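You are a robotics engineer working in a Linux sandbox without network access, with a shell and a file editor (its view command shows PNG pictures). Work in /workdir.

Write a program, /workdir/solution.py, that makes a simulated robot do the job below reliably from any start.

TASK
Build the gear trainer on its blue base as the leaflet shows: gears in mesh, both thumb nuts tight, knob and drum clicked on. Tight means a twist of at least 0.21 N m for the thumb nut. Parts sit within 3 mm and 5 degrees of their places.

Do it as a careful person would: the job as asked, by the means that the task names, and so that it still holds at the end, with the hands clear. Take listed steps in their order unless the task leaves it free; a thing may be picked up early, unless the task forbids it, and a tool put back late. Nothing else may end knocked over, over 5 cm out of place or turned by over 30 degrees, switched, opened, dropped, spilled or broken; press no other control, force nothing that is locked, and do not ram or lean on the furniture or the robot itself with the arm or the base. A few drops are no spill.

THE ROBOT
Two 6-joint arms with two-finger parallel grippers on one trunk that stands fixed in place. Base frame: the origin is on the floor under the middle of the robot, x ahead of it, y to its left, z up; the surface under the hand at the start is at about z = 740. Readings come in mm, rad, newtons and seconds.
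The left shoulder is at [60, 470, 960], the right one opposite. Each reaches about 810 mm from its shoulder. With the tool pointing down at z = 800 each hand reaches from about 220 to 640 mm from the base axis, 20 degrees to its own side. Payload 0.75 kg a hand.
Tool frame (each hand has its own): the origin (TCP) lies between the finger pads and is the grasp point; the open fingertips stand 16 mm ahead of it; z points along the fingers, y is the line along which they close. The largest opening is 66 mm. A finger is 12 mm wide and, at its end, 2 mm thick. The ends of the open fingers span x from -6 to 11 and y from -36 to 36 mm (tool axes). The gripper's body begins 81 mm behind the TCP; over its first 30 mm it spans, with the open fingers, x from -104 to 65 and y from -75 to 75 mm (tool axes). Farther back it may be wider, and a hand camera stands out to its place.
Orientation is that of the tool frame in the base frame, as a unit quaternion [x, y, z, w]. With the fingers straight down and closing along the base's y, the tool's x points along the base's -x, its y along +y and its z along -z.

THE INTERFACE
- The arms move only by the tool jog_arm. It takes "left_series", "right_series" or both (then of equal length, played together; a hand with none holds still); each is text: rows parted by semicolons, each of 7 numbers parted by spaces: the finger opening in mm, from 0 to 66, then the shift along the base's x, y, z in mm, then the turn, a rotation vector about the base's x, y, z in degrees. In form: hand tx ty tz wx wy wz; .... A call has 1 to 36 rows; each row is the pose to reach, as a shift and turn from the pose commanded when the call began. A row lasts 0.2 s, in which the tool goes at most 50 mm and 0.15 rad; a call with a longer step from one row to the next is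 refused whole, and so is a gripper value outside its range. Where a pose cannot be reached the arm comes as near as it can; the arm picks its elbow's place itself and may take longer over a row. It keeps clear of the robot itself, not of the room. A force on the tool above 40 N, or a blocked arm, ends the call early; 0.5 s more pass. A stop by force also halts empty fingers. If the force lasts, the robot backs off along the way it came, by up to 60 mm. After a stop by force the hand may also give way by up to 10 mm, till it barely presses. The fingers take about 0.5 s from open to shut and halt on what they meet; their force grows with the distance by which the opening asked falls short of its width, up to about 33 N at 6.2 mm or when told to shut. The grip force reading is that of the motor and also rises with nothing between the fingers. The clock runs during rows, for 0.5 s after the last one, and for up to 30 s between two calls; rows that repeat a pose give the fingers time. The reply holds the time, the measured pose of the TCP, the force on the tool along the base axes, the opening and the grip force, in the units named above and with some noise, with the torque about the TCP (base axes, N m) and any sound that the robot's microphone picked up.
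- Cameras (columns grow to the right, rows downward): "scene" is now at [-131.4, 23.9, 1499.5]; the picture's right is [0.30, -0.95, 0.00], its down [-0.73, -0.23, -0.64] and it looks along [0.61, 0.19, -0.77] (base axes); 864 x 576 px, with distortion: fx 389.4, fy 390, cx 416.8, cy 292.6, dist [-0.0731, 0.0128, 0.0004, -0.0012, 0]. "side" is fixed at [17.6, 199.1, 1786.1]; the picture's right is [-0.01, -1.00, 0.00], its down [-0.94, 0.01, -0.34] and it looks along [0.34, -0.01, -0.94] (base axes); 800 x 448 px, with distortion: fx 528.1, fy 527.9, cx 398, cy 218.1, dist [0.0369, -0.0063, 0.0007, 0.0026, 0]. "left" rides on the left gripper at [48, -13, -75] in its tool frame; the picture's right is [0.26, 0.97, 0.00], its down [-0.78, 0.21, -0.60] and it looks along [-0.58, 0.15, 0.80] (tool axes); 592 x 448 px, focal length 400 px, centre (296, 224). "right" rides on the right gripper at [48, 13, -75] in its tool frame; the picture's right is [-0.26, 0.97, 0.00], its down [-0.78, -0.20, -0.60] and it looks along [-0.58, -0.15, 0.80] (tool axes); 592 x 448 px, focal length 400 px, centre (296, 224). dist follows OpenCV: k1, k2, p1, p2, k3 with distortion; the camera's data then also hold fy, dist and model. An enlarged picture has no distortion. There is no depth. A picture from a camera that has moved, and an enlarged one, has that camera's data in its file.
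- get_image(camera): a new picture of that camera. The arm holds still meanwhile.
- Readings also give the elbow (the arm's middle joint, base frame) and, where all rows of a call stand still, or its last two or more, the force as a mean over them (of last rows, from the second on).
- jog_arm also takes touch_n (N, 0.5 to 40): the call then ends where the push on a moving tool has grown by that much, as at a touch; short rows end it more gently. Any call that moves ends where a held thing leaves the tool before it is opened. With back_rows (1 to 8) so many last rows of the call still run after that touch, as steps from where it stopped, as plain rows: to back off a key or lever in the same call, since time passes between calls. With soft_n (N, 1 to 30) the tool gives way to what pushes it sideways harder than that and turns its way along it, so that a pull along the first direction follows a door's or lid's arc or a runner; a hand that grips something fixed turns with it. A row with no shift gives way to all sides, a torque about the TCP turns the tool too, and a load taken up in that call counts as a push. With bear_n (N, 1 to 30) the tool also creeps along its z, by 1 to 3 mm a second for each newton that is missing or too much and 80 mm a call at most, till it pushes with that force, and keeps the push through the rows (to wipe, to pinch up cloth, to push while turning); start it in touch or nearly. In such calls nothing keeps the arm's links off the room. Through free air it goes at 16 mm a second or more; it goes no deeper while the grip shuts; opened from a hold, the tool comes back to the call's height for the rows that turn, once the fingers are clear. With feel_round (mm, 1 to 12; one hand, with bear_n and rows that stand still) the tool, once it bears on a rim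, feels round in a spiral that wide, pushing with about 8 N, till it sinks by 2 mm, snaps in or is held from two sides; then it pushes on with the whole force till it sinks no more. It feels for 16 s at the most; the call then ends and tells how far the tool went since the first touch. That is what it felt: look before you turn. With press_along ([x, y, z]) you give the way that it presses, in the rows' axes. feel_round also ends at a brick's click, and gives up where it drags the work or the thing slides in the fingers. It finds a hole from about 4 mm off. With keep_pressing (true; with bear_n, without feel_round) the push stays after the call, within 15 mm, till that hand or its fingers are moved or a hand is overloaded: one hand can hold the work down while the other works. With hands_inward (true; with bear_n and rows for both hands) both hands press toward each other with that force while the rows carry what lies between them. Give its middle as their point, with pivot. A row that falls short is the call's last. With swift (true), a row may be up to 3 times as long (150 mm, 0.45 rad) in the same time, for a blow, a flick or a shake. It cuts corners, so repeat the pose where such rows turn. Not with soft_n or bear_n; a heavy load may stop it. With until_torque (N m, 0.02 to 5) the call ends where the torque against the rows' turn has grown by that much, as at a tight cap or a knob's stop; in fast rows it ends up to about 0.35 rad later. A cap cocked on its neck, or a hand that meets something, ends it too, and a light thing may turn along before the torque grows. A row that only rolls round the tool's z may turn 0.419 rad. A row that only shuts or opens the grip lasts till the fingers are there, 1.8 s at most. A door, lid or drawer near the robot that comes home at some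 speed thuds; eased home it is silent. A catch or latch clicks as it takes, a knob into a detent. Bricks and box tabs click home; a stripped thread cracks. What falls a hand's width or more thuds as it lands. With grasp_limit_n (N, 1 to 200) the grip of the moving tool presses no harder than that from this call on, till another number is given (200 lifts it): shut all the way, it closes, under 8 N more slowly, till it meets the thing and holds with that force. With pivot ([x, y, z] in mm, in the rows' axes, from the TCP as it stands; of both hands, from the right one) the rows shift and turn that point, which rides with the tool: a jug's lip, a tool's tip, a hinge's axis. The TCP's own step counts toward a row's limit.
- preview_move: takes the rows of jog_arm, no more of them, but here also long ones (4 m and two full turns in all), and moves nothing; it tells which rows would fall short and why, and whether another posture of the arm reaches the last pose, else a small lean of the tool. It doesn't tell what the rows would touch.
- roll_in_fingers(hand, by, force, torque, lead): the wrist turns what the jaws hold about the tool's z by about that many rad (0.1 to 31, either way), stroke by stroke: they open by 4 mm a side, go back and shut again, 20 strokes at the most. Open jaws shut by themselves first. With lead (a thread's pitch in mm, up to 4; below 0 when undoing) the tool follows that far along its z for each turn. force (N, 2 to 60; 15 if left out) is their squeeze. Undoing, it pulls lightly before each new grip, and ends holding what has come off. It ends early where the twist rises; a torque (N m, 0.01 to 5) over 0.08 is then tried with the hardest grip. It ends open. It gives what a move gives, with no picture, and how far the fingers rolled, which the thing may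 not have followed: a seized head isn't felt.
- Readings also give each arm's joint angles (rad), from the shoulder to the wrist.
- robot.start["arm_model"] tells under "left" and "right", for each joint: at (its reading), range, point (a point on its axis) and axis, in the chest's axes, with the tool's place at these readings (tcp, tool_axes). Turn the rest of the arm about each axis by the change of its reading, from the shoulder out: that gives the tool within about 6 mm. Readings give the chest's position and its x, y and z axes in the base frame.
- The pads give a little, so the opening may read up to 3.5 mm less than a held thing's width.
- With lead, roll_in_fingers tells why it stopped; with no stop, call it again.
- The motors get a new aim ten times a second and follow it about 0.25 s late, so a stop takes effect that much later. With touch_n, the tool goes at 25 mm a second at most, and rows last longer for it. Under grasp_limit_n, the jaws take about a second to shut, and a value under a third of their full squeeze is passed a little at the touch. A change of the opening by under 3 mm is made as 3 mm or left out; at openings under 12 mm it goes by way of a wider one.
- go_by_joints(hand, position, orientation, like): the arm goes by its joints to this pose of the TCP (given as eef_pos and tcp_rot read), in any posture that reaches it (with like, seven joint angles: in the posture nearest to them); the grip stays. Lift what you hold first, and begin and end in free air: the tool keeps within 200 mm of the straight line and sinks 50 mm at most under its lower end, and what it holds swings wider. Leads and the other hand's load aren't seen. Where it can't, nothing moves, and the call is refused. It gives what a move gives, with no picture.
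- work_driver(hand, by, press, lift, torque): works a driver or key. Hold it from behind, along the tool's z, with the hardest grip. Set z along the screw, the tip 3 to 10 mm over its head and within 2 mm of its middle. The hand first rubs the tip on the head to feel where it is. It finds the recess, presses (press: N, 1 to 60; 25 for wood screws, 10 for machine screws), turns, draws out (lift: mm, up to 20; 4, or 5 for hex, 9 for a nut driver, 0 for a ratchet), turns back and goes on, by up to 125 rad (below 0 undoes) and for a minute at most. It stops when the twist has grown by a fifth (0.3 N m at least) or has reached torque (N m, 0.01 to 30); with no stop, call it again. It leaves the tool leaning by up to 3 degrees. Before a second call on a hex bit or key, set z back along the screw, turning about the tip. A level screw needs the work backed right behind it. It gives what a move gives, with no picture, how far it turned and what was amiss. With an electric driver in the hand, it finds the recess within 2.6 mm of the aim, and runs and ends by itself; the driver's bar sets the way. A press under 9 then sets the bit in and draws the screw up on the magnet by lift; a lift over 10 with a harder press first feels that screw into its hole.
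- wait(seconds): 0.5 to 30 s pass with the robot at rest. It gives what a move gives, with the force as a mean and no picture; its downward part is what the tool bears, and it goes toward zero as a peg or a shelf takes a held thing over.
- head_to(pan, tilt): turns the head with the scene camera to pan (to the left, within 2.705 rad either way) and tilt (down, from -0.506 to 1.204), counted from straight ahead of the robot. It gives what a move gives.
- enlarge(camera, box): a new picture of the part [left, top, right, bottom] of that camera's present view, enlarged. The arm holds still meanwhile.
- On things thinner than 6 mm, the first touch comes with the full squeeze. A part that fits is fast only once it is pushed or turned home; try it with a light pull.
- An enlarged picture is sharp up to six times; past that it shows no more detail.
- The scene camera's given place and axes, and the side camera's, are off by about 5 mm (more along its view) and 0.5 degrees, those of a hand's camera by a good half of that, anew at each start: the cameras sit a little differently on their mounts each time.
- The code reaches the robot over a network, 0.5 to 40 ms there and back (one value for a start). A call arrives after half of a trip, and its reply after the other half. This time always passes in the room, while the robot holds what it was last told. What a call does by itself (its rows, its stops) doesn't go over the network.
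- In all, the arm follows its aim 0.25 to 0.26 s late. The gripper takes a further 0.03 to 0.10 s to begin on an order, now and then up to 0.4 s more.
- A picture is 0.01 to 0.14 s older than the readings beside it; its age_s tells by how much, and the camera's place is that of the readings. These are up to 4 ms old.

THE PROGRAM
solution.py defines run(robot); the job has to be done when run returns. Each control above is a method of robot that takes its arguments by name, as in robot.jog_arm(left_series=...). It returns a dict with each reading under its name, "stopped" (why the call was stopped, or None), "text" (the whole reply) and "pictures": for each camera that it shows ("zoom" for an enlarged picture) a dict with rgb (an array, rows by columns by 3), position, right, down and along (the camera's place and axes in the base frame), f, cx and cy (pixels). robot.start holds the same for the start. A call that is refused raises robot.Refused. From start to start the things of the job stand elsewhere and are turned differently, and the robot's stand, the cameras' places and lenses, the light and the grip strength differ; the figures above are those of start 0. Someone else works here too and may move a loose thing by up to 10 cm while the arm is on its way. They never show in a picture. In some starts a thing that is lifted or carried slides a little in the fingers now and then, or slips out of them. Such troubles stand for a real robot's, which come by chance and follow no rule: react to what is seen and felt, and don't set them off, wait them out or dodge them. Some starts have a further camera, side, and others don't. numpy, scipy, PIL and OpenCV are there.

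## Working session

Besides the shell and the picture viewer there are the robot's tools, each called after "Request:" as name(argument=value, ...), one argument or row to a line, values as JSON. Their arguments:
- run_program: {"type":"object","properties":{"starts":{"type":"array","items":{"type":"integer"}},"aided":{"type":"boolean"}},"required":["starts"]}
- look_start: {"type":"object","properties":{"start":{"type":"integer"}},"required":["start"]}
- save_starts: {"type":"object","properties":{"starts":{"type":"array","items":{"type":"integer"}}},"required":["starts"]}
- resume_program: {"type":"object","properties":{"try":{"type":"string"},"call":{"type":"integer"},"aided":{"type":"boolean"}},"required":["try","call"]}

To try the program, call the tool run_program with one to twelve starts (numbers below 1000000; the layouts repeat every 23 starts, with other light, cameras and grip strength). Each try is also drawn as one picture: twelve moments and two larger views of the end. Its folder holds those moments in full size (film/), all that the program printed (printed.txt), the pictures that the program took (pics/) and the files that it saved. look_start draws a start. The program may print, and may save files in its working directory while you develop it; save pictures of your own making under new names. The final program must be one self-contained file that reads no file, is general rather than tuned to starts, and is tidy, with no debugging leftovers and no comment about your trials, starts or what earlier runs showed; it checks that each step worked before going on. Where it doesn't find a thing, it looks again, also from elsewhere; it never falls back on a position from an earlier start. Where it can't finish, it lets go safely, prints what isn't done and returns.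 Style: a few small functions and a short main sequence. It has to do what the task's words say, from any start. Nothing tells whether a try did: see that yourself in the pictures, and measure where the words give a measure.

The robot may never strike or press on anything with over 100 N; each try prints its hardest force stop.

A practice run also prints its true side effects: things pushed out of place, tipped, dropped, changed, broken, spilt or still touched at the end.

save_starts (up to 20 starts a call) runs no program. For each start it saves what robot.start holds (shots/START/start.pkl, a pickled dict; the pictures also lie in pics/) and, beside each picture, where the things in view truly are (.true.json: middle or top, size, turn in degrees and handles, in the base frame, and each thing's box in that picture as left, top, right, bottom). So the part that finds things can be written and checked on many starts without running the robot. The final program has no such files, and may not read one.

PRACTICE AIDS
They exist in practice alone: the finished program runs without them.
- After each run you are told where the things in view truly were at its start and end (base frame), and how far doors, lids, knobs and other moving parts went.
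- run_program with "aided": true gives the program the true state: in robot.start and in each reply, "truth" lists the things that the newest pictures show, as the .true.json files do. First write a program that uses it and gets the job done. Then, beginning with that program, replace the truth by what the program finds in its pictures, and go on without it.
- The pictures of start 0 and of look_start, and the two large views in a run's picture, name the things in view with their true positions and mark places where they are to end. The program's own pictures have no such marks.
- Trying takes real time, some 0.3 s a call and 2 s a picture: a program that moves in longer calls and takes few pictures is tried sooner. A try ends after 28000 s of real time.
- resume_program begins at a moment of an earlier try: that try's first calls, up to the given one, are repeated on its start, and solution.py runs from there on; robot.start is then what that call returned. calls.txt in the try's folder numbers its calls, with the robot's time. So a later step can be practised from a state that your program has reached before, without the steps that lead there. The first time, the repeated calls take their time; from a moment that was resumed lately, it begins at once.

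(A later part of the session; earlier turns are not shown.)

```bash
cd /workdir && cat src/c_vision.py src/d_bench.py
```

```text
# ---------------------------------------------------------------- seeing

def ramp(values, low, high):
    return np.clip((values - low) / (high - low), 0, 1)


class View:
    """A picture with its camera's pose, and the maps that shapes are matched against."""

    def __init__(self, picture, frame, table_colour=None):
        self.rgb, self.frame, self.table_colour = picture["rgb"].astype(np.float32), frame, table_colour
        if table_colour is None:
            some = self.rgb[::4, ::4].reshape(-1, 3)
            self.table_colour = np.median(some[some.sum(1) >= np.percentile(some.sum(1), 75)], axis=0) + 6
        self.f, self.centre = picture["f"], np.array([picture["cx"], picture["cy"]])
        self.size = np.array(self.rgb.shape[1::-1])
        self.tone = cv2.GaussianBlur(np.sqrt(self.rgb + 8) * 16, (0, 0), 0.7)
        self.maps = {}

    @property
    def eye(self):
        return self.frame[:3, 3]

    def pixels(self, points):
        seen = (points - self.eye) @ self.frame[:3, :3]
        return seen[..., :2] / np.maximum(seen[..., 2:], 1) * self.f + self.centre

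    def at_height(self, pixels, height):
        flat = (np.asarray(pixels, float) - self.centre) / self.f
        rays = np.concatenate([flat, np.ones_like(flat[..., :1])], -1) @ self.frame[:3, :3].T
        return self.eye + rays * (height - self.eye[2]) / np.minimum(rays[..., 2:], -0.01)

    def inside(self, pixels, border=3):
        return ((pixels > border) & (pixels < self.size - 1 - border)).all(-1)

    def scale(self, point):
        """Pixels to the millimetre at a point."""
        return self.f / max((point - self.eye) @ self.frame[:3, 2], 20)

    def directions(self, blur):
        """Edge directions as doubled-angle vectors: of length 1 on an edge, 0 on a plain surface."""
        if blur not in self.maps:
            tone = cv2.GaussianBlur(self.tone, (0, 0), max(blur * 0.6, 0.5))
            gx, gy = (cv2.Sobel(tone, -1, *order) / 8 for order in ((1, 0), (0, 1)))
            xx, yy, xy = (gx * gx).sum(2), (gy * gy).sum(2), (gx * gy).sum(2)
            doubled = np.dstack([xx - yy, 2 * xy]) / (xx + yy + 9 / max(blur, 1))[..., None]
            self.maps[blur] = cv2.GaussianBlur(doubled, (0, 0), max(blur * 0.6, 0.3))
        return self.maps[blur]

    def colour(self, name):
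        """How much each pixel has the named colour, judged against the colour of the table."""
        if name not in self.maps:
            tint = np.log((cv2.GaussianBlur(self.rgb, (0, 0), 1.2) + 6) / np.float32(self.table_colour))
            r, g, b = tint.transpose(2, 0, 1)
            bare = np.float32((abs(b - r) < 0.09) & (abs(r - g) < 0.06) & (abs(r) < 0.4))
            cool = b - r - cv2.blur(bare * (b - r), (151, 151)) / (cv2.blur(bare, (151, 151)) + 0.02)
            self.maps.update({
                "blue": ramp(b - r, 0.45, 0.65) * ramp(b - g, 0.1, 0.2),
                "brass": ramp(g - b, 0.15, 0.35) * ramp(r - g, -0.1, 0) * ramp(r - g, 0.45, 0.3),
                "red": ramp(r - g, 0.35, 0.6),
                "green": ramp(g - r, 0.25, 0.5) * ramp(g - b, 0, 0.12),
                "black": ramp(np.maximum(r, b), -0.75, -1.05) * ramp(g, -0.75, -1.05),
                "grey": ramp(cool, 0.025, 0.08) * ramp(cool, 0.55, 0.4) * ramp(r, -1.1, -0.75),
            })
        return self.maps[name]


def camera_frame(picture):
    axes = Rotation.from_matrix(np.c_[picture["right"], picture["down"], picture["along"]])
    return pose(axes.as_matrix(), picture["position"])


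def sample(image, pixels):
    pixels = np.asarray(pixels, np.float32)
    grid = pixels.reshape(len(pixels), -1, 2)
    values = cv2.remap(image, grid[..., 0], grid[..., 1], cv2.INTER_LINEAR, borderMode=cv2.BORDER_REPLICATE)
    return values.reshape(pixels.shape[:-1] + image.shape[2:])


def pierce(planes, starts, rays):
    """Where rays enter and leave a convex solid, in ray lengths. They miss it if they leave first."""
    slope = rays @ planes[:, :3].T
    meets = -(planes[:, 3] + starts @ planes[:, :3].T) / np.where(abs(slope) < 1e-9, 1e-9, slope)
    return np.where(slope <= -1e-9, meets, 0).max(-1), np.where(slope > -1e-9, meets, np.inf).min(-1)


def hidden(eye, points, things, margin=0.0):
    """Which of the points the things hide from the eye."""
    result = np.zeros(len(points), bool)
    for thing in things:
        back = inv(thing.frame)
        start = apply(back, eye)
        rays = apply(back, points) - start
        for planes in thing.shape.solids:
            enters, leaves = pierce(planes - (0, 0, 0, margin), start, rays)
            result |= (enters < leaves) & (enters < 1 - (2.5 + margin) / norm(rays, axis=1))
    return result


def showing(view, thing, samples, blockers):
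    """Those of a thing's samples (each begins with a point in the thing's frame) that a view shows."""
    samples = samples[view.inside(view.pixels(apply(thing.frame, samples[:, 0])))]
    points = apply(thing.frame, samples[:, 0])
    return samples[~(hidden(view.eye, points, [thing]) | hidden(view.eye, points, blockers, 0.7))]


def outline_of(shape, eye):
    """The points and tangents of a shape's edges and sides, and whether they face the eye."""
    points, tangents, one, other = shape.edges.transpose(1, 0, 2)
    facing = np.einsum("nij,nj->ni", shape.edges[:, 2:], unit(eye - points))
    upper = (facing[:, 0] > facing[:, 1]) == (facing.sum(1) > 0)        # which side of a chamfer is the outline
    share = np.where(facing.min(1) > 0, abs(one[:, 2]), upper)[:, None]
    pieces = [np.stack([points - shape.bevels[:, None] * (share * one + (1 - share) * other), tangents], 1)]
    shown = [facing.max(1) > 0.08]
    for (foot, radius, height), sign in product(shape.rods, (-1, 1)):
        towards = (eye - foot) * (1, 1, 0)
        cos = radius / max(norm(towards), radius)
        out = unit(towards) * cos + sign * np.cross(Z, unit(towards)) * np.sqrt(1 - cos * cos)
        heights = np.linspace(1.3, height - 1.3, int(height / 1.5 + 0.1))[:, None] * Z
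        pieces.append(np.stack(np.broadcast_arrays(foot + out * radius + heights, Z), 1))
        shown.append(np.full(len(heights), cos < 0.8))
    return np.concatenate(pieces), np.concatenate(shown)


def contour(view, thing, blockers):
    """The points and tangents of the edges that a thing shows, in its own frame."""
    edges, shown = outline_of(thing.shape, apply(inv(thing.frame), view.eye))
    return showing(view, thing, edges[shown], blockers)


def colour_pixels(view, thing, blockers):
    """The pixels at which a thing should show its colour."""
    spots, eye = thing.shape.spots, apply(inv(thing.frame), view.eye)
    spots = spots[(spots[:, 1] * unit(eye - spots[:, 0])).sum(1) > 0.25]
    return view.pixels(apply(thing.frame, showing(view, thing, spots, blockers)[:, 0]))


def project_edges(view, edges, frame):
    """Each edge sample's point, its pixel and the edge's normal in the picture."""
    points = apply(frame, edges[:, 0])
    pixels = view.pixels(points)
    along = unit(view.pixels(apply(frame, edges[:, 0] + 0.1 * edges[:, 1])) - pixels)
    return points, pixels, along @ [[0, 1], [-1, 0]]


def nearest_edges(view, pixels, normals, reach):
    """How far along each normal the picture's best edge lies, and how clear that edge is."""
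    offsets = np.arange(-int(2 * reach) - 3, int(2 * reach) + 4)
    lines = pixels[:, None] + offsets[:, None] * normals[:, None]
    along = normals[:, None] @ [[0, 1], [-1, 0]]
    one, middle, other = (sample(view.tone, lines + k * along) for k in (-1, 0, 1))
    mean = (one + middle + other) / 3
    slope = norm(mean[:, 2:] - mean[:, :-2], axis=2) / 2
    aslant = norm(other - one, axis=2)[:, 2:-2] / 2
    before, here, after = slope[:, :-2], slope[:, 1:-1], slope[:, 2:]
    peaks = (here > before) & (here >= after) & (here > 1.5 * aslant)
    clear = peaks * here ** 2 / (here ** 2 + 16)
    places = offsets[2:-2] + np.clip((before - after) / np.minimum(2 * (before + after - 2 * here), -1e-6), -1, 1)
    best = (clear * here ** 0.3 * np.exp(-(places / reach) ** 2 / 2)).argmax(1)
    rows = np.arange(len(pixels))
    return places[rows, best], clear[rows, best]


def spread(sigmas, axes=np.eye(3)):
    """The covariance of a pose that is known to sigmas (mm and degrees) along the given axes."""
    both = np.kron(np.eye(2), axes[:3, :3])
    return both @ np.diag(np.r_[sigmas[:3], rad(sigmas[3:])] ** 2) @ both.T


@dataclass
class Match:
    thing: Thing
    score: float            # 1 if all edges are where the shape has them
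    doubt: np.ndarray = None


def slide(view, thing, span, blockers=()):
    """Slides a thing's outline and colour over the picture, by up to span mm, to where they fit best."""
    edges, spots = contour(view, thing, blockers), colour_pixels(view, thing, blockers)
    if len(edges) < 12:
        return Match(thing, -1.0)
    edges = edges[np.linspace(0, len(edges) - 1, min(len(edges), 160)).astype(int)]
    points, pixels, normals = project_edges(view, edges, thing.frame)
    scale = view.scale(points.mean(0))
    blur = 2 if span * scale < 30 else 3
    line = np.linspace(-span, span, 2 * int(np.ceil(span * scale / blur)) + 1)
    shifts = np.stack(np.meshgrid(line, line), -1).reshape(-1, 2)
    doubled = np.c_[normals[:, 0] ** 2 - normals[:, 1] ** 2, 2 * normals.prod(1)].astype(np.float32)
    scores = np.einsum("nsk,nk->s", sample(view.directions(blur), pixels[:, None] + shifts * scale), doubled)
    scores /= len(edges) + 10
    if len(spots) > 3:
        scores *= 0.3 + 0.7 * sample(view.colour(thing.shape.colour), spots[:, None] + shifts * scale).mean(0)
    frame = shift(*view.frame[:3, :2] @ shifts[scores.argmax()]) @ thing.frame
    return Match(replace(thing, frame=frame), scores.max())


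def fit(views, thing, doubt, blockers=(), prior=None, reaches=(5, 3, 2, 1.5, 1.2)):
    """Refines a thing's pose by the edges in the views. doubt is the prior's covariance, about its heart."""
    prior = prior or thing
    about, spring = prior.heart, inv(doubt)
    for k, reach in enumerate(np.repeat(reaches, 2)):
        if k % 4 == 0:
            shown = [(view, edges) for view in views if len(edges := contour(view, thing, blockers)) > 8]
        if not shown:
            return Match(thing, 0.0, doubt)
        slopes, errors, clears = [], [], []
        for view, edges in shown:
            points, pixels, normals = project_edges(view, edges, thing.frame)
            error, clear = nearest_edges(view, pixels, normals, reach)
            depth = (points - view.eye) @ view.frame[:3, 2:3]
            push = np.c_[normals * view.f, -((pixels - view.centre) * normals).sum(1)] @ view.frame[:3, :3].T / depth
            slopes.append(np.c_[push, np.cross(points - about, push)])
            errors.append(error)
            clears.append(clear)
        slope, error, clear = map(np.concatenate, (slopes, errors, clears))
        step, pull = np.zeros(6), spring @ step_between(thing.frame, prior.frame, about)
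        for width in (reach, reach * 0.6, reach * 0.5):
            weighted = slope.T * clear / (1 + ((error - slope @ step) / width) ** 2) ** 2 / (4 * reach)
            step = np.linalg.solve(weighted @ slope + spring, weighted @ error + pull)
        thing = replace(thing, frame=nudged(thing.frame, step, about))
    score = np.sum(clear * np.exp(-((error - slope @ step) / 1.5) ** 2)) / (len(error) + 10)
    return Match(thing, score, inv(weighted @ slope + spring))


def with_colour(view, match, blockers):
    """The match, with a lower score as far as the thing's colour is missing."""
    pixels = colour_pixels(view, match.thing, blockers)
    share = sample(view.colour(match.thing.shape.colour), pixels).mean() if len(pixels) > 3 else 0
    return replace(match, score=match.score * ramp(share, 0.1, 0.55))


def best(matches):
    return max(matches, key=lambda match: match.score)


def phases(thing):
    """A gear in each turn about its shaft that looks different; any other thing as it is."""
    turns = np.arange(0, thing.shape.period, 3) if thing.shape in GEARS else [0]
    return [replace(thing, frame=thing.frame @ spin(Z, degrees)) for degrees in turns]


# ---------------------------------------------------------------- the bench

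class Failed(Exception):
    """A step didn't work."""


def top_at(things, points):
    """The height of the highest thing over each of the points, or of the table."""
    heights = np.full(points.shape[:-1], TABLE)
    for thing in things:
        back = inv(thing.frame)
        for planes in thing.shape.solids:
            enters, leaves = pierce(planes, apply(back, points * (1, 1, 0) + 2000 * Z), -back[:3, 2])
            heights = np.where(enters < leaves, np.maximum(heights, 2000 - enters), heights)
    return heights


def lying(shape, tilt, heading, place):
    """A thing at rest on a level surface, with its heart over the given place on that surface."""
    frame = spin(Z, heading) @ spin(X, tilt)
    x, y, _ = apply(frame, shape.heart)
    return Thing(shape, shift(*place - np.array([x, y, apply(frame, shape.corners)[:, 2].min()])) @ frame, True)


def on_ray(view, thing, pixel):
    """The thing shifted level, so that its heart shows at the pixel."""
    return replace(thing, frame=shift(*view.at_height(pixel, thing.heart[2]) - thing.heart) @ thing.frame)


def settle(view, match, blockers, floor=None):
    """Makes a rough match exact: finds a gear's teeth, then fits the pose near to how it lies."""
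    height = match.thing.heart[2] if floor is None else floor
    thing = on_ray(view, replace(match.thing, frame=shift(0, 0, height - match.thing.heart[2]) @ match.thing.frame),
                   view.pixels(match.thing.heart))
    level = thing.tilt < 1 or thing.tilt > 179
    doubt = spread([6, 6, 1, 1, 1, 8] if level else [6, 6, 3, 8, 8, 10])
    if thing.shape in GEARS:
        thing = fit([view], thing, doubt, blockers, reaches=(6, 4)).thing if not level else thing
        thing = best(slide(view, turned, 2.5, blockers) for turned in phases(thing)).thing
    return fit([view], thing, doubt, blockers)


def overlaps(thing, others):
    """Whether a thing would stand inside one of the others."""
    points = apply(thing.frame, (thing.shape.spots[:, 0] + thing.shape.heart) / 2)
    return any(norm(thing.heart - other.heart) < 15 or any(
        (np.c_[apply(inv(other.frame), points), np.ones(len(points))] @ planes.T < -1).all(1).any()
        for planes in other.shape.solids) for other in others)


def disc(width):
    return cv2.getStructuringElement(cv2.MORPH_ELLIPSE, [int(width) | 1] * 2)


def outlines(mask):
    return cv2.findContours(mask, cv2.RETR_EXTERNAL, cv2.CHAIN_APPROX_NONE)[0]


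def blobs(view, colour, known=()):
    """The middle, long axis and length (pixels) of each patch of a colour that isn't on a known thing."""
    scale = view.scale(view.at_height(view.size / 2, TABLE))
    mask = (view.colour(colour) > 0.4).astype(np.uint8)
    for thing in known:
        for piece in thing.shape.pieces:
            hull = cv2.convexHull(np.clip(view.pixels(apply(thing.frame, piece)), -9999, 9999).astype(np.int32))
            cv2.polylines(cv2.fillConvexPoly(mask, hull, 0), [hull], True, 0, int(2 * scale) + 1)
    mask = cv2.morphologyEx(cv2.morphologyEx(mask, cv2.MORPH_OPEN, disc(2.5 * scale)), cv2.MORPH_CLOSE, disc(3 * scale))
    mask = cv2.drawContours(mask, outlines(mask), -1, 1, -1)
    for outline in outlines(cv2.morphologyEx(mask, cv2.MORPH_OPEN, disc((13 if colour == "grey" else 7) * scale))):
        middle, sides, degrees = cv2.minAreaRect(outline)
        degrees += 90 * (sides[1] > sides[0])
        yield np.array(middle), np.array([np.cos(rad(degrees)), np.sin(rad(degrees))]), max(sides)


def recognise(view, shape, blob, floor, blockers):
    """How well, and in which pose, a shape that rests at the floor's height explains a patch of colour."""
    pixel, axis, length = blob
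    ends = view.at_height([pixel, pixel + axis], floor)
    across = np.degrees(np.arctan2(*(ends[1] - ends[0])[1::-1])) + 90
    length, size = length / view.scale(ends[0]), np.ptp(shape.spots[:, 0], axis=0).max()
    span = 35 if shape is BRIDGE else max(12, (length - size) / 2)
    found = Match(None, 0.0)
    for tilt in shape.tilts if 0.45 * size < length < size + 75 else ():
        headings = (across + np.arange(-6, 7, 2) if shape is BRIDGE else range(0, 360, 15) if tilt % 180
                    else range(0, 18, 6) if shape.period else [0])
        guesses = [on_ray(view, lying(shape, tilt, heading, floor * Z), pixel) for heading in headings]
        rough = sorted((slide(view, guess, span, blockers) for guess in guesses), key=lambda match: -match.score)
        match = best(with_colour(view, settle(view, match, blockers, guesses[0].heart[2]), blockers)
                     for match in rough[:2])
        found = best([found, replace(match, score=match.score * (0.9 if tilt and shape not in GEARS else 1))])
        if found.score > 0.6:
            break
    return found


class Bench:
    """What is known about the things on the table, in the frame that the scene camera gives."""

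    def __init__(self, robot, arms):
        self.robot, self.arms, self.things = robot, arms, []
        self.ghosts = []            # things that a close look didn't bear out
        self.correction = np.eye(4)
        self.whole = robot.get_image(camera="scene")["pictures"]["scene"]
        self.table_colour = np.percentile(self.whole["rgb"][200:330, 330:530], 65, axis=(0, 1))
        self.base = self.find_base()
        self.things.append(self.base)
        self.rack = self.find_fixture(RACK, (46, 285), (60, 60, 20), 40)
        self.find_fixture(LEAFLET, (215, 30), (150, 330, 300), 110)

    def zoom(self, middle, half):
        """An enlarged scene picture that holds a box standing on the table."""
        corners = np.array(list(product((-1, 1), (-1, 1), (0, 1)))) * half + (*middle[:2], TABLE)
        view = View(self.whole, self.correction @ camera_frame(self.whole))
        flat = (view.pixels(corners) - view.centre) / view.f
        bend = self.whole.get("dist", [0])[0] * np.minimum((flat ** 2).sum(1, keepdims=True), 1.5)
        pixels = np.clip(flat * (1 + bend) * view.f + view.centre, 0, view.size).astype(int)
        picture = self.robot.enlarge(camera="scene", box=[*pixels.min(0).tolist(), *pixels.max(0).tolist()])
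        picture = picture["pictures"]["zoom"]
        return View(picture, self.correction @ camera_frame(picture), self.table_colour)

    def bare_table(self, view):
        """The colour of the table round the base."""
        points = apply(self.base.frame, [(x, y, 0) for x in range(-120, 121, 15) for y in range(-180, 181, 15)])
        points = points[view.inside(view.pixels(points)) & ~hidden(view.eye, points, self.things, 8)]
        return np.median(sample(view.rgb, view.pixels(points)[None])[0], axis=0) + 6

    def find_base(self):
        """Finds the base, and corrects the scene camera's pose by the base's size and levelness."""
        whole = View(self.whole, camera_frame(self.whole), self.table_colour)
        places = [whole.at_height(pixel, TABLE + PLATE) for pixel, _, length in blobs(whole, "blue") if length > 50]
        for place in sorted(places, key=lambda place: norm(place - (450, 0, TABLE)))[:4]:
            view = self.zoom(place, (70, 170, 90))
            rough = best(slide(view, lying(BASE, 0, heading, place - PLATE * Z), 25) for heading in range(-30, 31, 2))
            match = fit([view], rough.thing, spread([20, 20, 20, 0.5, 0.5, 5]), reaches=(8, 5, 3, 2, 1.5, 1.2))
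            if match.score > 0.4:
                seen = match.thing.frame
                level = pose(turn_between(seen[:3, 2], Z) @ seen[:3, :3], view.at_height(view.pixels(seen[:3, 3]), TABLE))
                self.correction = level @ inv(seen)
                self.base, view.frame = Thing(BASE, level), self.correction @ view.frame
                self.things = [self.base]
                self.table_colour = self.bare_table(view)
                return self.things.pop()
        raise Failed("the blue base isn't to be seen")

    def find_fixture(self, shape, near, half, span):
        place = apply(self.base.frame, (*near, 0))
        view = self.zoom(place + (half[0] - 60) * X, np.add(half, (40, 40, 0)))
        guesses = [Thing(shape, self.base.frame @ shift(*near, 0) @ spin(Z, heading)) for heading in range(-12, 13, 2)]
        rough = best(slide(view, guess, span, [self.base]) for guess in guesses)
        match = settle(view, rough, [self.base], guesses[0].heart[2])
        self.things.append(match.thing)
        return match.thing

    def loose(self, shape=None):
        return [thing for thing in self.things if thing.loose and shape in (None, thing.shape)]

    def missing(self, shape):
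        return shape.count - sum(thing.shape is shape for thing in self.things)

    def survey(self):
        """Looks for the missing parts in the scene camera's pictures."""
        y = self.base.frame[1, 3]
        self.search([self.zoom((x, y + aside), (140, 165, 70)) for x in (340, 610) for aside in (-310, 0, 310)])

    def search(self, views, blockers=()):
        """Adds the missing parts that the views show."""
        for sure, colour in product((True, False), ("brass", "red", "green", "black", "grey")):
            known = [thing for thing in self.things if thing.shape.deck is None or (thing.shape, colour) == (RACK, "grey")]
            wanted = any(shape.colour == colour and self.missing(shape) for shape in PARTS)
            patches = [(view, blob) for view in views if wanted for blob in blobs(view, colour, [*known, *blockers])]
            matches = []
            for view, blob in sorted(patches, key=lambda patch: abs(patch[1][0] / patch[0].size - 0.5).max()):
                matches += self.explain(view, blob, colour, [*self.things, *blockers])
                self.accept(matches, 0.55)
            self.accept(matches, 0.55 if sure else 0.3)

    def explain(self, view, blob, colour, blockers):
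        """The matches of the missing parts with a patch of colour."""
        place = view.at_height(blob[0], TABLE)
        covers = [thing for thing in self.things if hidden(view.eye, place[None], [thing], 1)[0]]
        if (not 215 < place[0] < 800 or abs(place[1] - self.base.frame[1, 3]) > 500
                or any(thing.shape.colour == colour for thing in covers)):
            return []
        floors = [TABLE] + [TABLE + thing.shape.deck for thing in covers if thing.shape.deck]
        return [recognise(view, shape, blob, floor, blockers) for floor in floors
                for shape in PARTS if shape.colour == colour and self.missing(shape)]

    def accept(self, matches, least):
        for match in sorted(matches, key=lambda match: -match.score):
            if (match.score > least and self.missing(match.thing.shape)
                    and not overlaps(match.thing, self.things + self.ghosts * int(least < 0.5))):
                self.things.append(match.thing)
                match.thing.score = match.score  #dev
```

```bash
cd /workdir && cat src/e_arm.py src/f_plan.py; cat dev/hooks.py dev/res.sh dev/lg.sh dev/build.py
```

```text
# ---------------------------------------------------------------- an arm

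UPPER_ARM, FOREARM, HAND, KINK = 305.85, 300.0, 199.75, 0.19595
DOWN = pose(np.diag([-1.0, 1.0, -1.0]))
WIDE = 66.0
TIP = np.array([3.4, 0, 16.2])                                  # the middle of the fingertips, in the tool frame
STIFFNESS = np.array([43, 265, 227, 10.4, 37, 10.4]) * 1000     # of the joints, in N mm to the radian
FIXED = spread([0.05, 0.05, 0.05, 0.02, 0.02, 0.02])
WANDER = spread([0.5, 0.5, 0.5, 0.15, 0.15, 0.15])              # what joint offsets don't explain of the tool's pose


def shoulder(hand):
    return np.array([60.0, -470.0 * SIDE[hand], 960.0])


def forward(hand, joints, about=None):
    """The tool's pose at the joint angles, and the shift and turn that each joint gives to a point."""
    roll, frame, points, axes = SIDE[hand] * Z, pose(place=shoulder(hand)), [], []
    links = zip((roll, Y, Y, roll, Y, roll), joints + (0, KINK, -KINK, 0, 0, 0), (0, UPPER_ARM, FOREARM, 0, 0, HAND))
    for axis, turned, length in links:
        points.append(frame[:3, 3])
        axes.append(frame[:3, :3] @ axis)
        frame = frame @ pose(turn(axis * turned)) @ shift(0, 0, length)
    about = frame[:3, 3] if about is None else about
    return frame, np.c_[np.cross(axes, about - np.array(points)), axes].T


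def inverse(hand, tools):
    """The joint angles for tool poses. The elbow comes out nearly straight where they are out of reach."""
    x, y, z = (tools[..., :3, 3] - HAND * tools[..., :3, 2] - shoulder(hand)).T
    cos = np.clip((x * x + y * y + z * z - UPPER_ARM ** 2 - FOREARM ** 2) / (2 * UPPER_ARM * FOREARM), -1, 0.995)
    swing, bend = np.arctan2(y, x), np.arccos(cos)
    dip = np.arctan2(np.hypot(x, y), z) - np.arctan2(FOREARM * np.sin(bend), UPPER_ARM + FOREARM * cos)
    forearm = Rotation.from_euler("ZY", np.stack([swing, dip + bend], -1)).as_matrix()
    wrist = (forearm.swapaxes(-1, -2) @ tools[..., :3, :3]).T
    joints = [swing, dip - KINK, bend + KINK, np.arctan2(wrist[2, 1], wrist[2, 0]),
              np.arccos(np.clip(wrist[2, 2], -1, 1)), np.arctan2(wrist[1, 2], -wrist[0, 2])]
    return np.stack(joints, -1) * np.array([SIDE[hand], 1, 1, SIDE[hand], 1, SIDE[hand]])


def aim_for(hand, joints, heading, force=(0, 0, 0)):
    """The pose to command so that the joints arrive, in spite of their sag and friction, and push with a force."""
    tool, slopes = forward(hand, joints)
    levers = forward(hand, joints, apply(tool, -110 * Z))[1][2] / 1000
    sag = levers * (0, 45, 30, 170, -50, 0)
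    friction = np.array([1.8, max(-35 * levers[1] - 3, 9), 5.1, 1, 2.3, 0.5])
    return forward(hand, joints + (sag + friction * heading) / 1000 + force @ slopes[:3] / STIFFNESS)[0]


def finger_sections(gap):
    """The cross sections of both fingers at the tip, the knuckle and the root."""
    sections = [(-1.6, 8.4, 0, 1.85, 16.2), (-18.2, 18.2, 4.5, 23.1, -32.5), (-25, 25, 5, 25, -62)]
    finger = np.array([[(x0, y0, z), (x1, y0, z), (x1, y1, z), (x0, y1, z)] for x0, x1, y0, y1, z in sections])
    return [(finger + gap / 2 * Y) * (1, side, 1) for side in (-1, 1)]


def fingers_shape(gap):
    shape = Shape("fingers")
    for tip, knuckle, root in finger_sections(gap):
        inward = -np.sign(tip[2, 1]) * Y
        shape.line(tip[0], knuckle[0], inward, inward, 1.5).line(tip[0], tip[1], inward, inward, 0.8)
        shape.line(tip[2], knuckle[2], X, X, 1.5).line(tip[1], tip[2], X, X, 0.5).solid(np.r_[tip, knuckle, root])
    return shape


def between(start, end, shares):
    step = step_between(start, end, start[:3, 3])
    return [nudged(start, step * share, start[:3, 3]) for share in shares]


def eased(count):
    return np.sin(np.arange(1, count + 1) / count * np.pi / 2) ** 2


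class Arm:
    """Moves one arm in the bench's frame. Its camera keeps a Kalman estimate of the readings' errors."""

    def __init__(self, robot, hand):
        self.robot, self.hand, side = robot, hand, SIDE[hand]
        self.errors = np.zeros(15)          # joint offsets, shift of the bench, and what is left at the tool
        self.doubt = block_diag(np.diag(rad([0.8, 0.8, 0.8, 2.5, 2.5, 2.5]) ** 2), 144 * np.eye(3), WANDER)
        axes = [[-0.256 * side, -0.776, -0.576], [0.967, -0.206 * side, -0.153 * side], [0, -0.596, 0.803]]
        self.mount = pose(Rotation.from_matrix(axes).as_matrix(), (48, 13 * side, -74.5))
        self.opening, self.load = WIDE, None            # a held thing's frame is given in the tool frame
        self.joints = None
        self.read(robot.start)
        self.heading, self.unsure = np.zeros(6), 100.0
        self.aim = aim_for(hand, self.joints, self.heading)

    def read(self, reply):
        self.reply = reply
        place, quaternion = self.reading("eef_pos"), self.reading("tcp_rot")
        joints = inverse(self.hand, pose(Rotation.from_quat(quaternion).as_matrix(), place))
        kept = 1.0 if self.joints is None else np.exp(-norm(joints - self.joints) / 0.25)
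        fading = np.r_[np.ones(9), np.full(6, min(kept, 0.97))]
        self.joints, self.errors = joints, self.errors * fading
        self.doubt = self.doubt * np.outer(fading, fading)
        self.doubt[9:, 9:] += (1 - fading[-1] ** 2) * WANDER

    def reading(self, name):
        return np.array(self.reply[f"{self.hand}_{name}"])

    @property
    def tool(self):
        tool = shift(*self.errors[6:9]) @ forward(self.hand, self.joints + self.errors[:6])[0]
        return nudged(tool, self.errors[9:], tool[:3, 3])

    @property
    def gap(self):
        return float(self.reading("finger_gap"))

    @property
    def held(self):
        return replace(self.load, frame=self.tool @ self.load.frame)

    def joints_for(self, tools):
        tools = np.array(tools)
        tools[..., :3, :3] = turn(-self.errors[12:]) @ tools[..., :3, :3]
        tools[..., :3, 3] -= self.errors[6:9] + self.errors[9:12]
        return inverse(self.hand, tools) - self.errors[:6]

    def jog(self, aims, **options):
        """Plays commanded poses as rows. Tells whether they ran to their end."""
        for first in range(0, len(aims), 22):
            batch = aims[first:first + 22]
            steps = [step_between(self.aim, aim, self.aim[:3, 3]) for aim in batch]
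            rows = "; ".join(" ".join(f"{v:.3f}" for v in (self.opening, *s[:3], *np.degrees(s[3:]))) for s in steps)
            self.read(self.robot.jog_arm(**{f"{self.hand}_series": rows}, **options))
            self.aim = batch[-1]
            if self.reply["stopped"]:
                self.aim, self.heading, self.unsure = forward(self.hand, self.joints)[0], np.zeros(6), 100.0
            if self.load and self.gap < 5:
                name, self.load = self.load.shape.name, None
                raise Failed(f"the {name} slipped out of the fingers")
            if self.reply["stopped"]:
                return False
        return True

    def follow(self, tools, force=None, **options):
        """Runs through poses. Without a force the way is free, so a miss is put down to the aim."""
        aims, first = [self.aim], self.joints
        last = first
        for joints in self.joints_for(tools):
            moves = abs(joints - last) > (0.0006, 0.001, 0.002, 0.002, 0.002, 0.002)
            self.heading, last = np.where(moves, np.sign(joints - last), self.heading), np.where(moves, joints, last)
            aim = aim_for(self.hand, joints, self.heading, np.zeros(3) if force is None else force)
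            step = step_between(aims[-1], aim, aims[-1][:3, 3])
            count = int(max(norm(step[:3]) / 48, norm(step[3:]) / 0.14)) + 1
            aims += between(aims[-1], aim, np.arange(1, count + 1) / count)
        heading = self.heading  #dev
        done = self.jog(aims[1:] + aims[-1:], **options)
        miss = step_between(tools[-1], self.tool, tools[-1][:3, 3])
        note("move", self.hand, "free" if force is None else force, "miss", miss * (1, 1, 1, 57.3, 57.3, 57.3), "q", (joints - self.joints) * 1000, "hd", heading.astype(int), "F", self.reading("contact_force"), "gap", self.reading("finger_gap"), self.reply["stopped"] or "", level=2)  #dev
        record(self.hand, first, joints, inverse(self.hand, aim), self.joints, heading, force is None, self.reading('contact_force'), self.reading('ft_torque'), self.load and self.load.shape.name, len(aims), miss, self.unsure)  #dev
        if done and force is None:
            self.unsure += 0.2 + (norm(joints - first) / 0.3) ** 2
            self.unsure /= 1 + self.unsure
            self.aim = nudged(self.aim, self.unsure * miss, self.aim[:3, 3])
        return done

    def move(self, target, pace=20.0, force=None, **options):
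        """Goes straight to a pose, by pace mm to a row."""
        step = step_between(self.tool, target, self.tool[:3, 3])
        count = int(max(norm(step[:3]) / pace, norm(step[3:]) / 0.07)) + 2
        return self.follow(between(self.tool, target, eased(count)), force, **options)

    def set_fingers(self, opening, **options):
        self.opening = min(opening, WIDE)
        self.jog([self.aim] * 3, **options)

    def view(self):
        picture = self.robot.get_image(camera=self.hand)["pictures"][self.hand]
        return View(picture, self.tool @ self.mount)

    def blockers(self):
        fingers = Thing(fingers_shape(self.gap), self.tool)
        return [fingers, self.held] if self.load else [fingers]

    def find_mount(self, views):
        """Finds how the camera sits on the hand, by the outline of the open fingers."""
        fingers = Thing(fingers_shape(self.gap), np.eye(4))
        fingers.shape.solids = []
        for view in views:
            view.frame = self.mount
        rough = best(slide(view, fingers, 6) for view in views)
        match = fit(views, rough.thing, spread([4, 4, 4, 0.3, 0.3, 0.3]), prior=fingers, reaches=(8, 5, 3, 2, 1.2))
        note("mount", self.hand, match.score, match.thing.frame[:3, 3])  #dev
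        self.mount = inv(match.thing.frame) @ self.mount

    def slopes(self, point):
        """How a point that rides with the tool shifts and turns with each of the errors."""
        lever = np.eye(6)
        lever[:3, 3:] = np.cross(np.eye(3), point - self.tool[:3, 3]).T
        joints = forward(self.hand, self.joints + self.errors[:6], point - self.errors[6:9])[1]
        return np.c_[joints, np.eye(6, 3), lever]

    def sight(self, view, thing, doubt, others, span=0.0, least=0.28):
        """Finds a thing in this hand's view and corrects the tool's pose by it. Gives the thing as seen, or None."""
        tool, slopes = self.tool, self.slopes(thing.heart)
        view.frame = tool @ self.mount
        expected = slopes @ self.doubt @ slopes.T + doubt
        blockers = self.blockers() + [other for other in others if other is not thing]
        rolls = np.arange(-6, 7, 2) if np.trace(expected[3:, 3:] - doubt[3:, 3:]) > rad(2) ** 2 else [0]
        guesses = [replace(thing, frame=nudged(thing.frame, np.r_[0, 0, 0, view.frame[:3, 2] * rad(roll)], thing.heart))
                   for roll in rolls]
        span = max(span, 2.5 * np.sqrt(np.trace(expected[:3, :3])))
        rough = best(slide(view, guess, span, blockers) for guess in guesses)
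        match = fit([view], rough.thing, expected, blockers, thing, (10, 6, 4, 2, 1.5, 1.2)[0 if span > 8 else 2:])
        note("sight", self.hand, thing.shape.name, "span", span, "rough", rough.score, "score", match.score, "off", step_between(thing.frame, match.thing.frame, thing.heart) * (1, 1, 1, 57.3, 57.3, 57.3), picture=(view, [match.thing], blockers))  #dev
        if match.score < least:
            return None
        gain = self.doubt @ slopes.T @ inv(expected)
        self.errors = self.errors + gain @ step_between(match.thing.frame, thing.frame, thing.heart)
        self.doubt = self.doubt - gain @ (expected - match.doubt) @ gain.T
        view.frame = self.tool @ self.mount
        return replace(thing, frame=self.tool @ inv(tool) @ match.thing.frame)

    def sight_load(self, view, others):
        """Checks how the held thing sits in the fingers, and finds it again if it has slid. Tells if it was seen."""
        held, blockers, tip = self.held, self.blockers()[:1] + others, apply(self.tool, TIP)
        match = fit([view], held, spread([0.15, 0.1, 0.15, 0.25, 0.3, 3], self.tool), blockers)
        first = match.score  #dev
        for degrees in (0, -8, 8, -16, 16, -24, 24)[:1 if match.score > 0.5 else None]:
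            guess = replace(held, frame=nudged(held.frame, np.r_[0, 0, 0, self.tool[:3, 1] * rad(degrees)], tip))
            slid = fit([view], slide(view, guess, 10, blockers).thing, spread([3, 0.4, 3, 1.5, 5, 4], self.tool),
                       blockers, guess, (8, 5, 3, 2, 1.5, 1.2))
            match = best([match, replace(slid, score=slid.score - 0.1 - abs(degrees) / 400)])
        note("load", self.hand, held.shape.name, "first", first, "score", match.score, "off (tool)", np.kron(np.eye(2), self.tool[:3, :3].T) @ step_between(held.frame, match.thing.frame, held.heart) * (1, 1, 1, 57.3, 57.3, 57.3), picture=(view, [match.thing], blockers))  #dev
        if match.score > 0.2:
            self.load = replace(held, frame=inv(self.tool) @ match.thing.frame)
        return match.score > 0.2


# ---------------------------------------------------------------- planning

def surface(corners, gap):
    """Points all over a four-sided patch."""
    a, b, c, d = np.asarray(corners, float)
    u, v = (np.linspace(0, 1, int(length / gap) + 2) for length in (max(norm(b - a), norm(c - d)), norm(d - a)))
    u, v = (grid.reshape(-1, 1) for grid in np.meshgrid(u, v))
    return (a * (1 - u) + b * u) * (1 - v) + (d * (1 - u) + c * u) * v


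@cache
def hand_points(gap):
    """Points on the fingertips, and points on the rest of the hand."""
    tips, rest = [], []
    for tip, knuckle, root in finger_sections(gap):
        middle = (tip + knuckle) / 2
        for points, one, other, pitch in ((tips, tip, middle, 4), (rest, middle, knuckle, 10), (rest, knuckle, root, 12)):
            points += [surface([one[k - 1], one[k], other[k], other[k - 1]], pitch) for k in range(4)]
    for low, high in (((-38, -75, -125), (38, 75, -81)), ((31, -30, -92), (65, 30, -58)),
                      ((-104, -25, -150), (-38, 25, -90)), ((-35, -35, -230), (35, 35, -125))):
        grid = np.stack(np.meshgrid(*map(np.linspace, low, high, np.subtract(high, low) // 16 + 2)), -1).reshape(-1, 3)
        rest.append(grid[((grid == low) | (grid == high)).any(1)])
    return [np.unique(np.concatenate(points).round(1), axis=0).astype(np.float32) for points in (tips, rest)]


class Relief:
    """The heights of all that stands on the bench, widened a little and widened much."""
    CORNER, SIZE = np.array([50, -850]), np.array([950, 1700])

    def __init__(self, things):
        heights = np.full(self.SIZE, TABLE, np.float32)
        heights[:140] = 835                 # the robot's own deck
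        for thing in things:
            cells = self.cells(apply(thing.frame, thing.shape.corners))
            patch = tuple(slice(low, high + 1) for low, high in zip(cells.min(0), cells.max(0)))
            points = np.dstack([*np.mgrid[patch] + self.CORNER[:, None, None], heights[patch]])
            heights[patch] = np.maximum(heights[patch], top_at([thing], points))
        self.maps = [cv2.dilate(heights, disc(width)) for width in (7, 17)]

    def cells(self, points):
        return np.clip((points[..., :2] - self.CORNER + 0.5).astype(np.int32), 0, self.SIZE - 1)

    def over(self, frames, points, wide=True, level=False):
        """For each frame, by how much the points that ride with it (or the table under them) are above everything."""
        result = []
        for batch in np.array_split(np.float32(frames), len(frames) // 1000 + 1):
            placed = np.float32(points) @ batch[:, :3, :3].swapaxes(1, 2) + batch[:, None, :3, 3]
            cells = self.cells(placed)
            result.append(((TABLE if level else placed[..., 2]) - self.maps[wide][cells[..., 0], cells[..., 1]]).min(1))
        return np.concatenate(result)

    def room(self, tools, gap):
        tips, rest = hand_points(round(gap))
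        return np.minimum(self.over(tools, tips, False), self.over(tools, rest) - 3)


def strain(arm, tools):
    """How awkward each pose is for the arm, or infinity where it can't work in it."""
    _, q2, q3, q4, q5, q6 = arm.joints_for(tools).T
    bend, lean = q3 - KINK, np.arccos(np.clip(-tools[:, 2, 2], -1, 1))
    able = (bend > 0.2) & (q3 < 3) & (q2 > -1.7) & (q2 < 1.205) & (abs(q4) < 2) & (q5 > 0.2) & (q5 < 2.1) & (abs(q6) < 2.85)
    cost = (30 * ramp(bend, 0.4, 0.2) + 2 * ramp(bend, 0.9, 0.4) ** 2 + (lean / 0.6) ** 2 + 0.3 * q4 ** 2 + 0.1 * q6 ** 2
            + 5 * ramp(q2, 1.12, 1.205) ** 2 + 3 * ramp(q5, 0.6, 0.2) + 2 * ramp(abs(q6), 2.4, 2.85)
            + 2 * ramp(-tools[:, 2, 0], 0.25, 0.8))
    return np.where(able, cost, np.inf)


def rate(arm, tools, relief, gap):
    """The cost of working at each pose with the fingers that far open."""
    cost = np.full(len(tools), np.inf)
    able = (abs(tools[:, 2, 1]) < 0.52) & (tools[:, 2, 2] < -0.36)
    if not able.any():
        return cost
    cost[able] = strain(arm, tools[able]) + (tools[able, 2, 1] / 0.22) ** 2
    able = np.isfinite(cost)
    cost[able] += np.where(relief.room(tools[able], gap) > 0.3, 0, np.inf)
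    return cost


@dataclass(eq=False)
class Grip:
    tool: np.ndarray        # in the part's frame
    width: float
    cost: float
    final: bool             # whether the part can be fitted in this grip


@cache
def grips(shape):
    """The ways to pinch a part, but for turns about its axis."""
    result = []
    pitches = range(-180, 180, 5) if shape is not BRIDGE else range(-50, 51, 10)
    for (y, z, reach, width), pitch, roll in product(shape.holds, pitches, (0, -7, 7) if shape is BRIDGE else [0]):
        sin, cos = np.sin(rad(pitch)), np.cos(rad(pitch))
        aside, deeper = 3.5 * np.clip(2.3 * sin * cos, -1, 1), 4 * sin ** 4
        lower = (reach - (5 - abs(aside)) * abs(sin) - deeper * abs(cos) - 0.2 * abs(roll)) * np.clip(2.5 * cos, -1, 1)
        tool = (shift(0, y, z - lower) @ spin(Z, 90) @ spin(X, roll) @ spin(Y, pitch) @ DOWN
                @ shift(*aside * X + deeper * Z - TIP))
        result.append(Grip(tool, width, (y / 20) ** 2 + abs(roll) / 3, abs(y) < 50))
    return result


def alike(shape, frame, fine=True):
    """The frames that differ from a part's by a turn that doesn't matter to the fingers."""
    turns = (0, 180) if shape is BRIDGE else range(0, 360, 5 if fine else 30)
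    if shape is not BRIDGE and abs(frame[2, 2]) < 0.98:
        frame = frame @ spin(Z, np.degrees(np.arctan2(-frame[2, 0], frame[2, 1])))
        turns = np.add.outer((0, 180), range(-30, 31, 10) if fine else [0]).ravel()
    return np.array([frame @ spin(Z, degrees) for degrees in turns])


def rate_grips(choices, shape, frames, relief, slack):
    """The cost of each choice of arm and grip for each frame of a part, and its tool pose for the first frame."""
    turned = [alike(shape, frame, len(frames) == 1) for frame in frames]
    starts, first, turned = np.cumsum([0, *map(len, turned[:-1])]), turned[0], np.concatenate(turned)
    costs = np.array([rate(arm, turned @ grip.tool, relief, min(grip.width + slack, WIDE)) + grip.cost / 2
                      for arm, grip in choices])
    tools = [first[cost[:len(first)].argmin()] @ grip.tool for cost, (_, grip) in zip(costs, choices)]
    return np.minimum.reduceat(costs, starts, axis=1).T, tools


def resting_places(bench, shape, relief):
    """Frames in which a part can be put down for a new grip, and how risky each is."""
    places = np.array(list(product(range(260, 580, 45), np.arange(-360, 361, 45) + bench.base.frame[1, 3] / 2, [0])))
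    ways = [lying(shape, tilt, heading, TABLE * Z).frame for tilt in shape.tilts
            for heading in (range(0, 180, 30) if shape is BRIDGE else range(0, 360, 45) if tilt % 180 else [0])]
    frames = np.array([shift(*place) @ way for way in ways for place in places])
    frames = frames[relief.over(frames, shape.points * 1.2 - 0.2 * shape.heart, level=True) >= 0]
    risks = np.where(frames[:, 2, 2] > 0.99, 8.0 * (shape in GEARS), 3.0)
    if shape in GEARS:
        holes = np.array([bench.rack.frame @ shift(x, y, 6) for x, y in RACK_HOLES])
        holes = holes[relief.over(holes, shape.points[shape.points[:, 2] > 17]) > 0]
        frames, risks = np.r_[frames, holes], np.r_[risks, np.zeros(len(holes))]
    return frames, risks


def pick_costs(arms, thing, things):
    """For each choice of arm and grip: the cost of picking a thing up, the tool's pose and the fingers' slack."""
    choices, relief = list(product(arms, grips(thing.shape))), Relief(things)
    (wide, wide_tools), (narrow, narrow_tools) = (rate_grips(choices, thing.shape, [thing.frame], relief, slack)
                                                  for slack in (18, 9))
    return np.minimum(wide, narrow + 3)[0], [(one, 18) if roomy else (other, 9) for one, other, roomy
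                                             in zip(wide_tools, narrow_tools, (wide <= narrow + 3)[0])]


@dataclass
class Leg:
    """One pick, and where the part then goes."""
    thing: Thing
    arm: Arm
    grip: Grip
    tool: np.ndarray
    slack: float
    target: np.ndarray
    cost: float
    last: bool


def plan(bench, thing, goal, later=None):
    """The first leg of the cheapest way to bring a part to its goal, with up to two changes of grip.

    If later lists what will be built before the part's turn, it's only brought to where it can wait.
    """
    shape = thing.shape
    choices = list(product(bench.arms, grips(shape)))
    picks, approaches = pick_costs(bench.arms, thing, bench.things)
    relief = Relief([other for other in bench.things if other is not thing] + (later or []))
    fits = 1.5 * rate_grips(choices, shape, [goal], relief, 6)[0] + [0 if grip.final else np.inf for _, grip in choices]
    onward, targets = fits + (0 if later is None else np.inf), goal[None]
    if np.isfinite(picks.min()) and (picks + onward).min() > 14:
        frames, risks = resting_places(bench, shape, relief)
        stops = rate_grips(choices, shape, frames, relief, 22)[0]
        after = (stops + fits).min(1) + risks + 10
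        after = np.minimum(after, (stops + (stops + after[:, None]).min(0)).min(1) + risks + 10)
        onward, targets = np.r_[onward, stops + after[:, None]], np.r_[targets, frames]
    total = picks + onward
    target, choice = np.unravel_index(total.argmin(), total.shape)
    return Leg(thing, *choices[choice], *approaches[choice], targets[target], total.min(), target == 0)


def in_the_way(bench, thing):
    """A loose neighbour that keeps the hands from a thing, or None."""
    near = sorted((other for other in bench.loose() if other is not thing), key=lambda other: norm(other.heart - thing.heart))
    for count in range(min(len(near), 4) + 1):
        if np.isfinite(pick_costs(bench.arms, thing, [t for t in bench.things if t not in near[:count]])[0].min()):
            return near[count - 1] if count else None


def shut_in_by(bench, part):
    """The loose things of other kinds that the hands could hardly get at once a part is fitted."""
    for thing in bench.loose():
        if thing.shape is not part.shape and norm(thing.heart - part.heart) < 320:
            fixed = [other for other in bench.things if other is thing or not other.loose]
            after = pick_costs(bench.arms, thing, fixed + [part])[0].min()
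            if after > 9 and after > pick_costs(bench.arms, thing, fixed)[0].min() + 3:
                yield thing
# appended to practice builds only
import sys, time, pickle, traceback, os
sys.path.insert(0, '/workdir/dev')
from dbg2 import overlay
np.set_printoptions(linewidth=400, suppress=True, precision=1)
_S = dict(n=0, t=0.0, pic=0, t0=time.time(), c0=time.process_time())
def note(*words, level=1, picture=None):
    tail = ''
    if picture is not None:
        _S['pic'] += 1
        view, things, blockers = picture
        cv2.imwrite(f"ov{_S['pic']:03d}.jpg", overlay(globals(), view, things, blockers)[..., ::-1], [1, 88]); tail = f" [ov{_S['pic']:03d} n{_S['n']}]"
        with open('views.pkl', 'ab') as f: pickle.dump((_S['pic'], _S['n'], view.frame, view.f, view.centre, [(t.shape.name, t.frame) for t in things], [(t.shape.name, t.frame) for t in blockers]), f)
    with open('log.txt', 'a') as f:
        f.write(f"{'  ' * (level - 1)}c{_S['n']} t{_S['t']:.0f} " + ' '.join(f'{w:.2f}' if isinstance(w, (float, np.floating)) or getattr(w, 'shape', 1) == () else str(w) for w in words) + tail + '\n')
def record(*row):
    with open('moves.pkl', 'ab') as f: pickle.dump(row, f)
_SHAPES = {s.name: s for s in (*PARTS, BASE, RACK, LEAFLET)}
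def _flat(t): return t and (t.shape.name, t.frame, t.loose)
def _full(t): return t and Thing(_SHAPES[t[0]], t[1], t[2])
def checkpoint(bench, todo):
    arms = [{**{k: v for k, v in vars(a).items() if k not in ('robot', 'reply')}, 'load': _flat(a.load)} for a in bench.arms]
    rest = {k: v for k, v in vars(bench).items() if k not in ('robot', 'arms', 'things', 'base', 'rack', 'ghosts')}
    pickle.dump((arms, rest, [_flat(t) for t in bench.things], len(todo), _S['t']), open(f"ck{_S['n']:04d}.pkl", 'wb'))
    note('CHECKPOINT', 16 - len(todo), 'cpu', time.process_time() - _S['c0'])
def restore(robot, path):
    arms, rest, things, left, _ = pickle.load(open(path, 'rb'))
    bench = object.__new__(Bench); bench.ghosts = []; vars(bench).update(rest, robot=robot, things=[_full(t) for t in things], arms=[])
    bench.base, bench.rack = bench.things[:2]
    for state in arms:
        arm = object.__new__(Arm); vars(arm).update(state, robot=robot, reply=robot.start, load=_full(state['load'])); bench.arms.append(arm)
    return bench, leaflet_steps()[16 - left:]
_USUAL = ('left_', 'right_', 'chest', 'head', 'time', 'left joints', 'right joints', 'stops so far')
class Counting:
    def __init__(self, robot):
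        self._robot, self.start, self.Refused = robot, robot.start, robot.Refused
    def __getattr__(self, name):
        def call(**kw):
            r = getattr(self._robot, name)(**kw)
            _S['n'] += 1; _S['t'] = r.get('time', _S['t'])
            for line in r.get('text', '').splitlines() if name not in ('get_image', 'enlarge') else ():
                if line.strip() and not line.startswith(_USUAL): note('TEXT', line[:300])
            return r
        return call
_run = run
def run(robot):
    try: _run(Counting(robot))
    except Exception: note('CRASH', traceback.format_exc()); print('CRASH')
    note('END real', time.time() - _S['t0'], 'cpu', time.process_time() - _S['c0'])

def resume(path, steps=16):
    def go(robot):
        bench, todo = restore(robot, path)
        try: build(bench, todo[:steps] if steps < 0 else todo)
        except Failed as e: print('GAVE UP', e)
        park(bench)
        bench.zoom(bench.base.heart, (70, 150, 110))
    return go
if 'RESUME' in globals(): _run = resume(RESUME)
#!/bin/bash
# res.sh RUN CALL : build a solution that resumes from that checkpoint
echo "RESUME = '/workdir/runs/$1/ck$(printf %04d $2).pkl'" > /tmp/res.py; ls /workdir/runs/$1/ck$(printf %04d $2).pkl && python /workdir/dev/build.py /tmp/res.py
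#!/bin/bash
# lg.sh RUN [from] [to] [all]
f=$(ls -d /workdir/runs/$1*|head -1)/log.txt
awk -v a=${2:-0} -v b=${3:-99999} '{n=substr($1,2)+0; if(n>=a&&n<=b)print}' $f | if [ -z "$4" ]; then grep -v '^  '; else cat; fi | grep -v 'stops so far' | sed -E 's/ +/ /g; s/\[ /[/g; s/\. / /g; s/\.\]/]/g; s/-0( |\])/0\1/g' | cut -c1-230
import sys, glob, re
# usage: build.py [final | experiment.py]
arg = sys.argv[1] if len(sys.argv) > 1 else None
s = ''.join(open(f).read() for f in sorted(glob.glob('/workdir/src/*.py')))
if arg == 'final':
    s = ''.join(l for l in s.splitlines(True) if not l.rstrip().endswith('#dev')).rstrip() + '\n'
else:
    s += (open(arg).read() if arg else '') + '\n' + open('/workdir/dev/hooks.py').read()
open('/workdir/solution.py', 'w').write(s); compile(s, 'solution.py', 'exec'); print(len(s.splitlines()), 'lines')
```

Request:
resume_program(
  try="017_start3",
  call=419,
)

```text
start 3: the program ran to its end; ended at 1266 s after 183 calls; force stops 1, the hardest at 46 N; side effects: none; picture: runs/018_start3/film.png
truly, at the start (base frame, mm): brass bush middle [271.0, 302.0, 748.0], turned -65.0 degrees; brass bush middle [305.0, 433.0, 748.0], turned -118.0 degrees; brass bush middle [231.0, 50.0, 748.0], turned -100.0 degrees; brass bush middle [617.0, 256.0, 748.0], turned 46.0 degrees; brass bush middle [295.0, 360.0, 748.0], turned -35.0 degrees; brass bush middle [556.0, 186.0, 748.0], turned -20.0 degrees; red gear shaft middle [384.0, 244.0, 782.0], turned 178.0 degrees; white gear shaft middle [576.0, 112.0, 776.0], turned 106.0 degrees; green gear shaft middle [483.0, 442.0, 782.0], turned -164.0 degrees; bearing bridge middle [580.0, -72.0, 745.0], turned -87.0 degrees; spacer pillar middle [505.0, -327.0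, 762.0], turned -176.0 degrees; spacer pillar middle [546.0, -223.0, 762.0], turned -84.0 degrees; thumb nut middle [336.0, -142.0, 747.0], turned 73.0 degrees; thumb nut middle [284.0, 147.0, 747.0], turned -143.0 degrees; hand knob middle [349.0, -265.0, 748.0], turned 22.0 degrees; output drum middle [463.0, -203.0, 748.0], turned -76.0 degrees
truly, at the end (base frame, mm): brass bush middle [447.0, 108.0, 757.0], turned -86.0 degrees; brass bush middle [447.0, 12.0, 811.0], turned -53.0 degrees; brass bush middle [447.0, 60.0, 811.0], turned 15.0 degrees; brass bush middle [447.0, 12.0, 757.0], turned 23.0 degrees; brass bush middle [447.0, 108.0, 811.0], turned -87.0 degrees; brass bush middle [447.0, 60.0, 757.0], turned -39.0 degrees; red gear shaft middle [447.0, 108.0, 792.0], turned 165.0 degrees; white gear shaft middle [447.0, 60.0, 786.0], turned 98.0 degrees; green gear shaft middle [447.0, 12.0, 792.0], turned 121.0 degrees; bearing bridge middle [447.0, 60.0, 806.0], turned -90.0 degrees; spacer pillar middle [447.0, 164.0, 780.0], turned -96.0 degrees; spacer pillar middle [447.0, -44.0, 780.0], turned -64.0 degrees; thumb nut middle [447.0, -44.0, 818.0], turned 109.0 degrees; thumb nut middle [447.0, 164.0, 818.0], turned -119.0 degrees; hand knob middle [447.0, 108.0, 831.0], turned -123.0 degrees; output drum middle [447.0, 12.0, 832.0], turned -30.0 degrees
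Trying again: no hand reaches the drum
Trying again: no hand reaches the drum
Trying again: no hand reaches the drum
Trying again: no hand reaches the drum
Trying again: no hand reaches the drum
GAVE UP no hand reaches the drum
```

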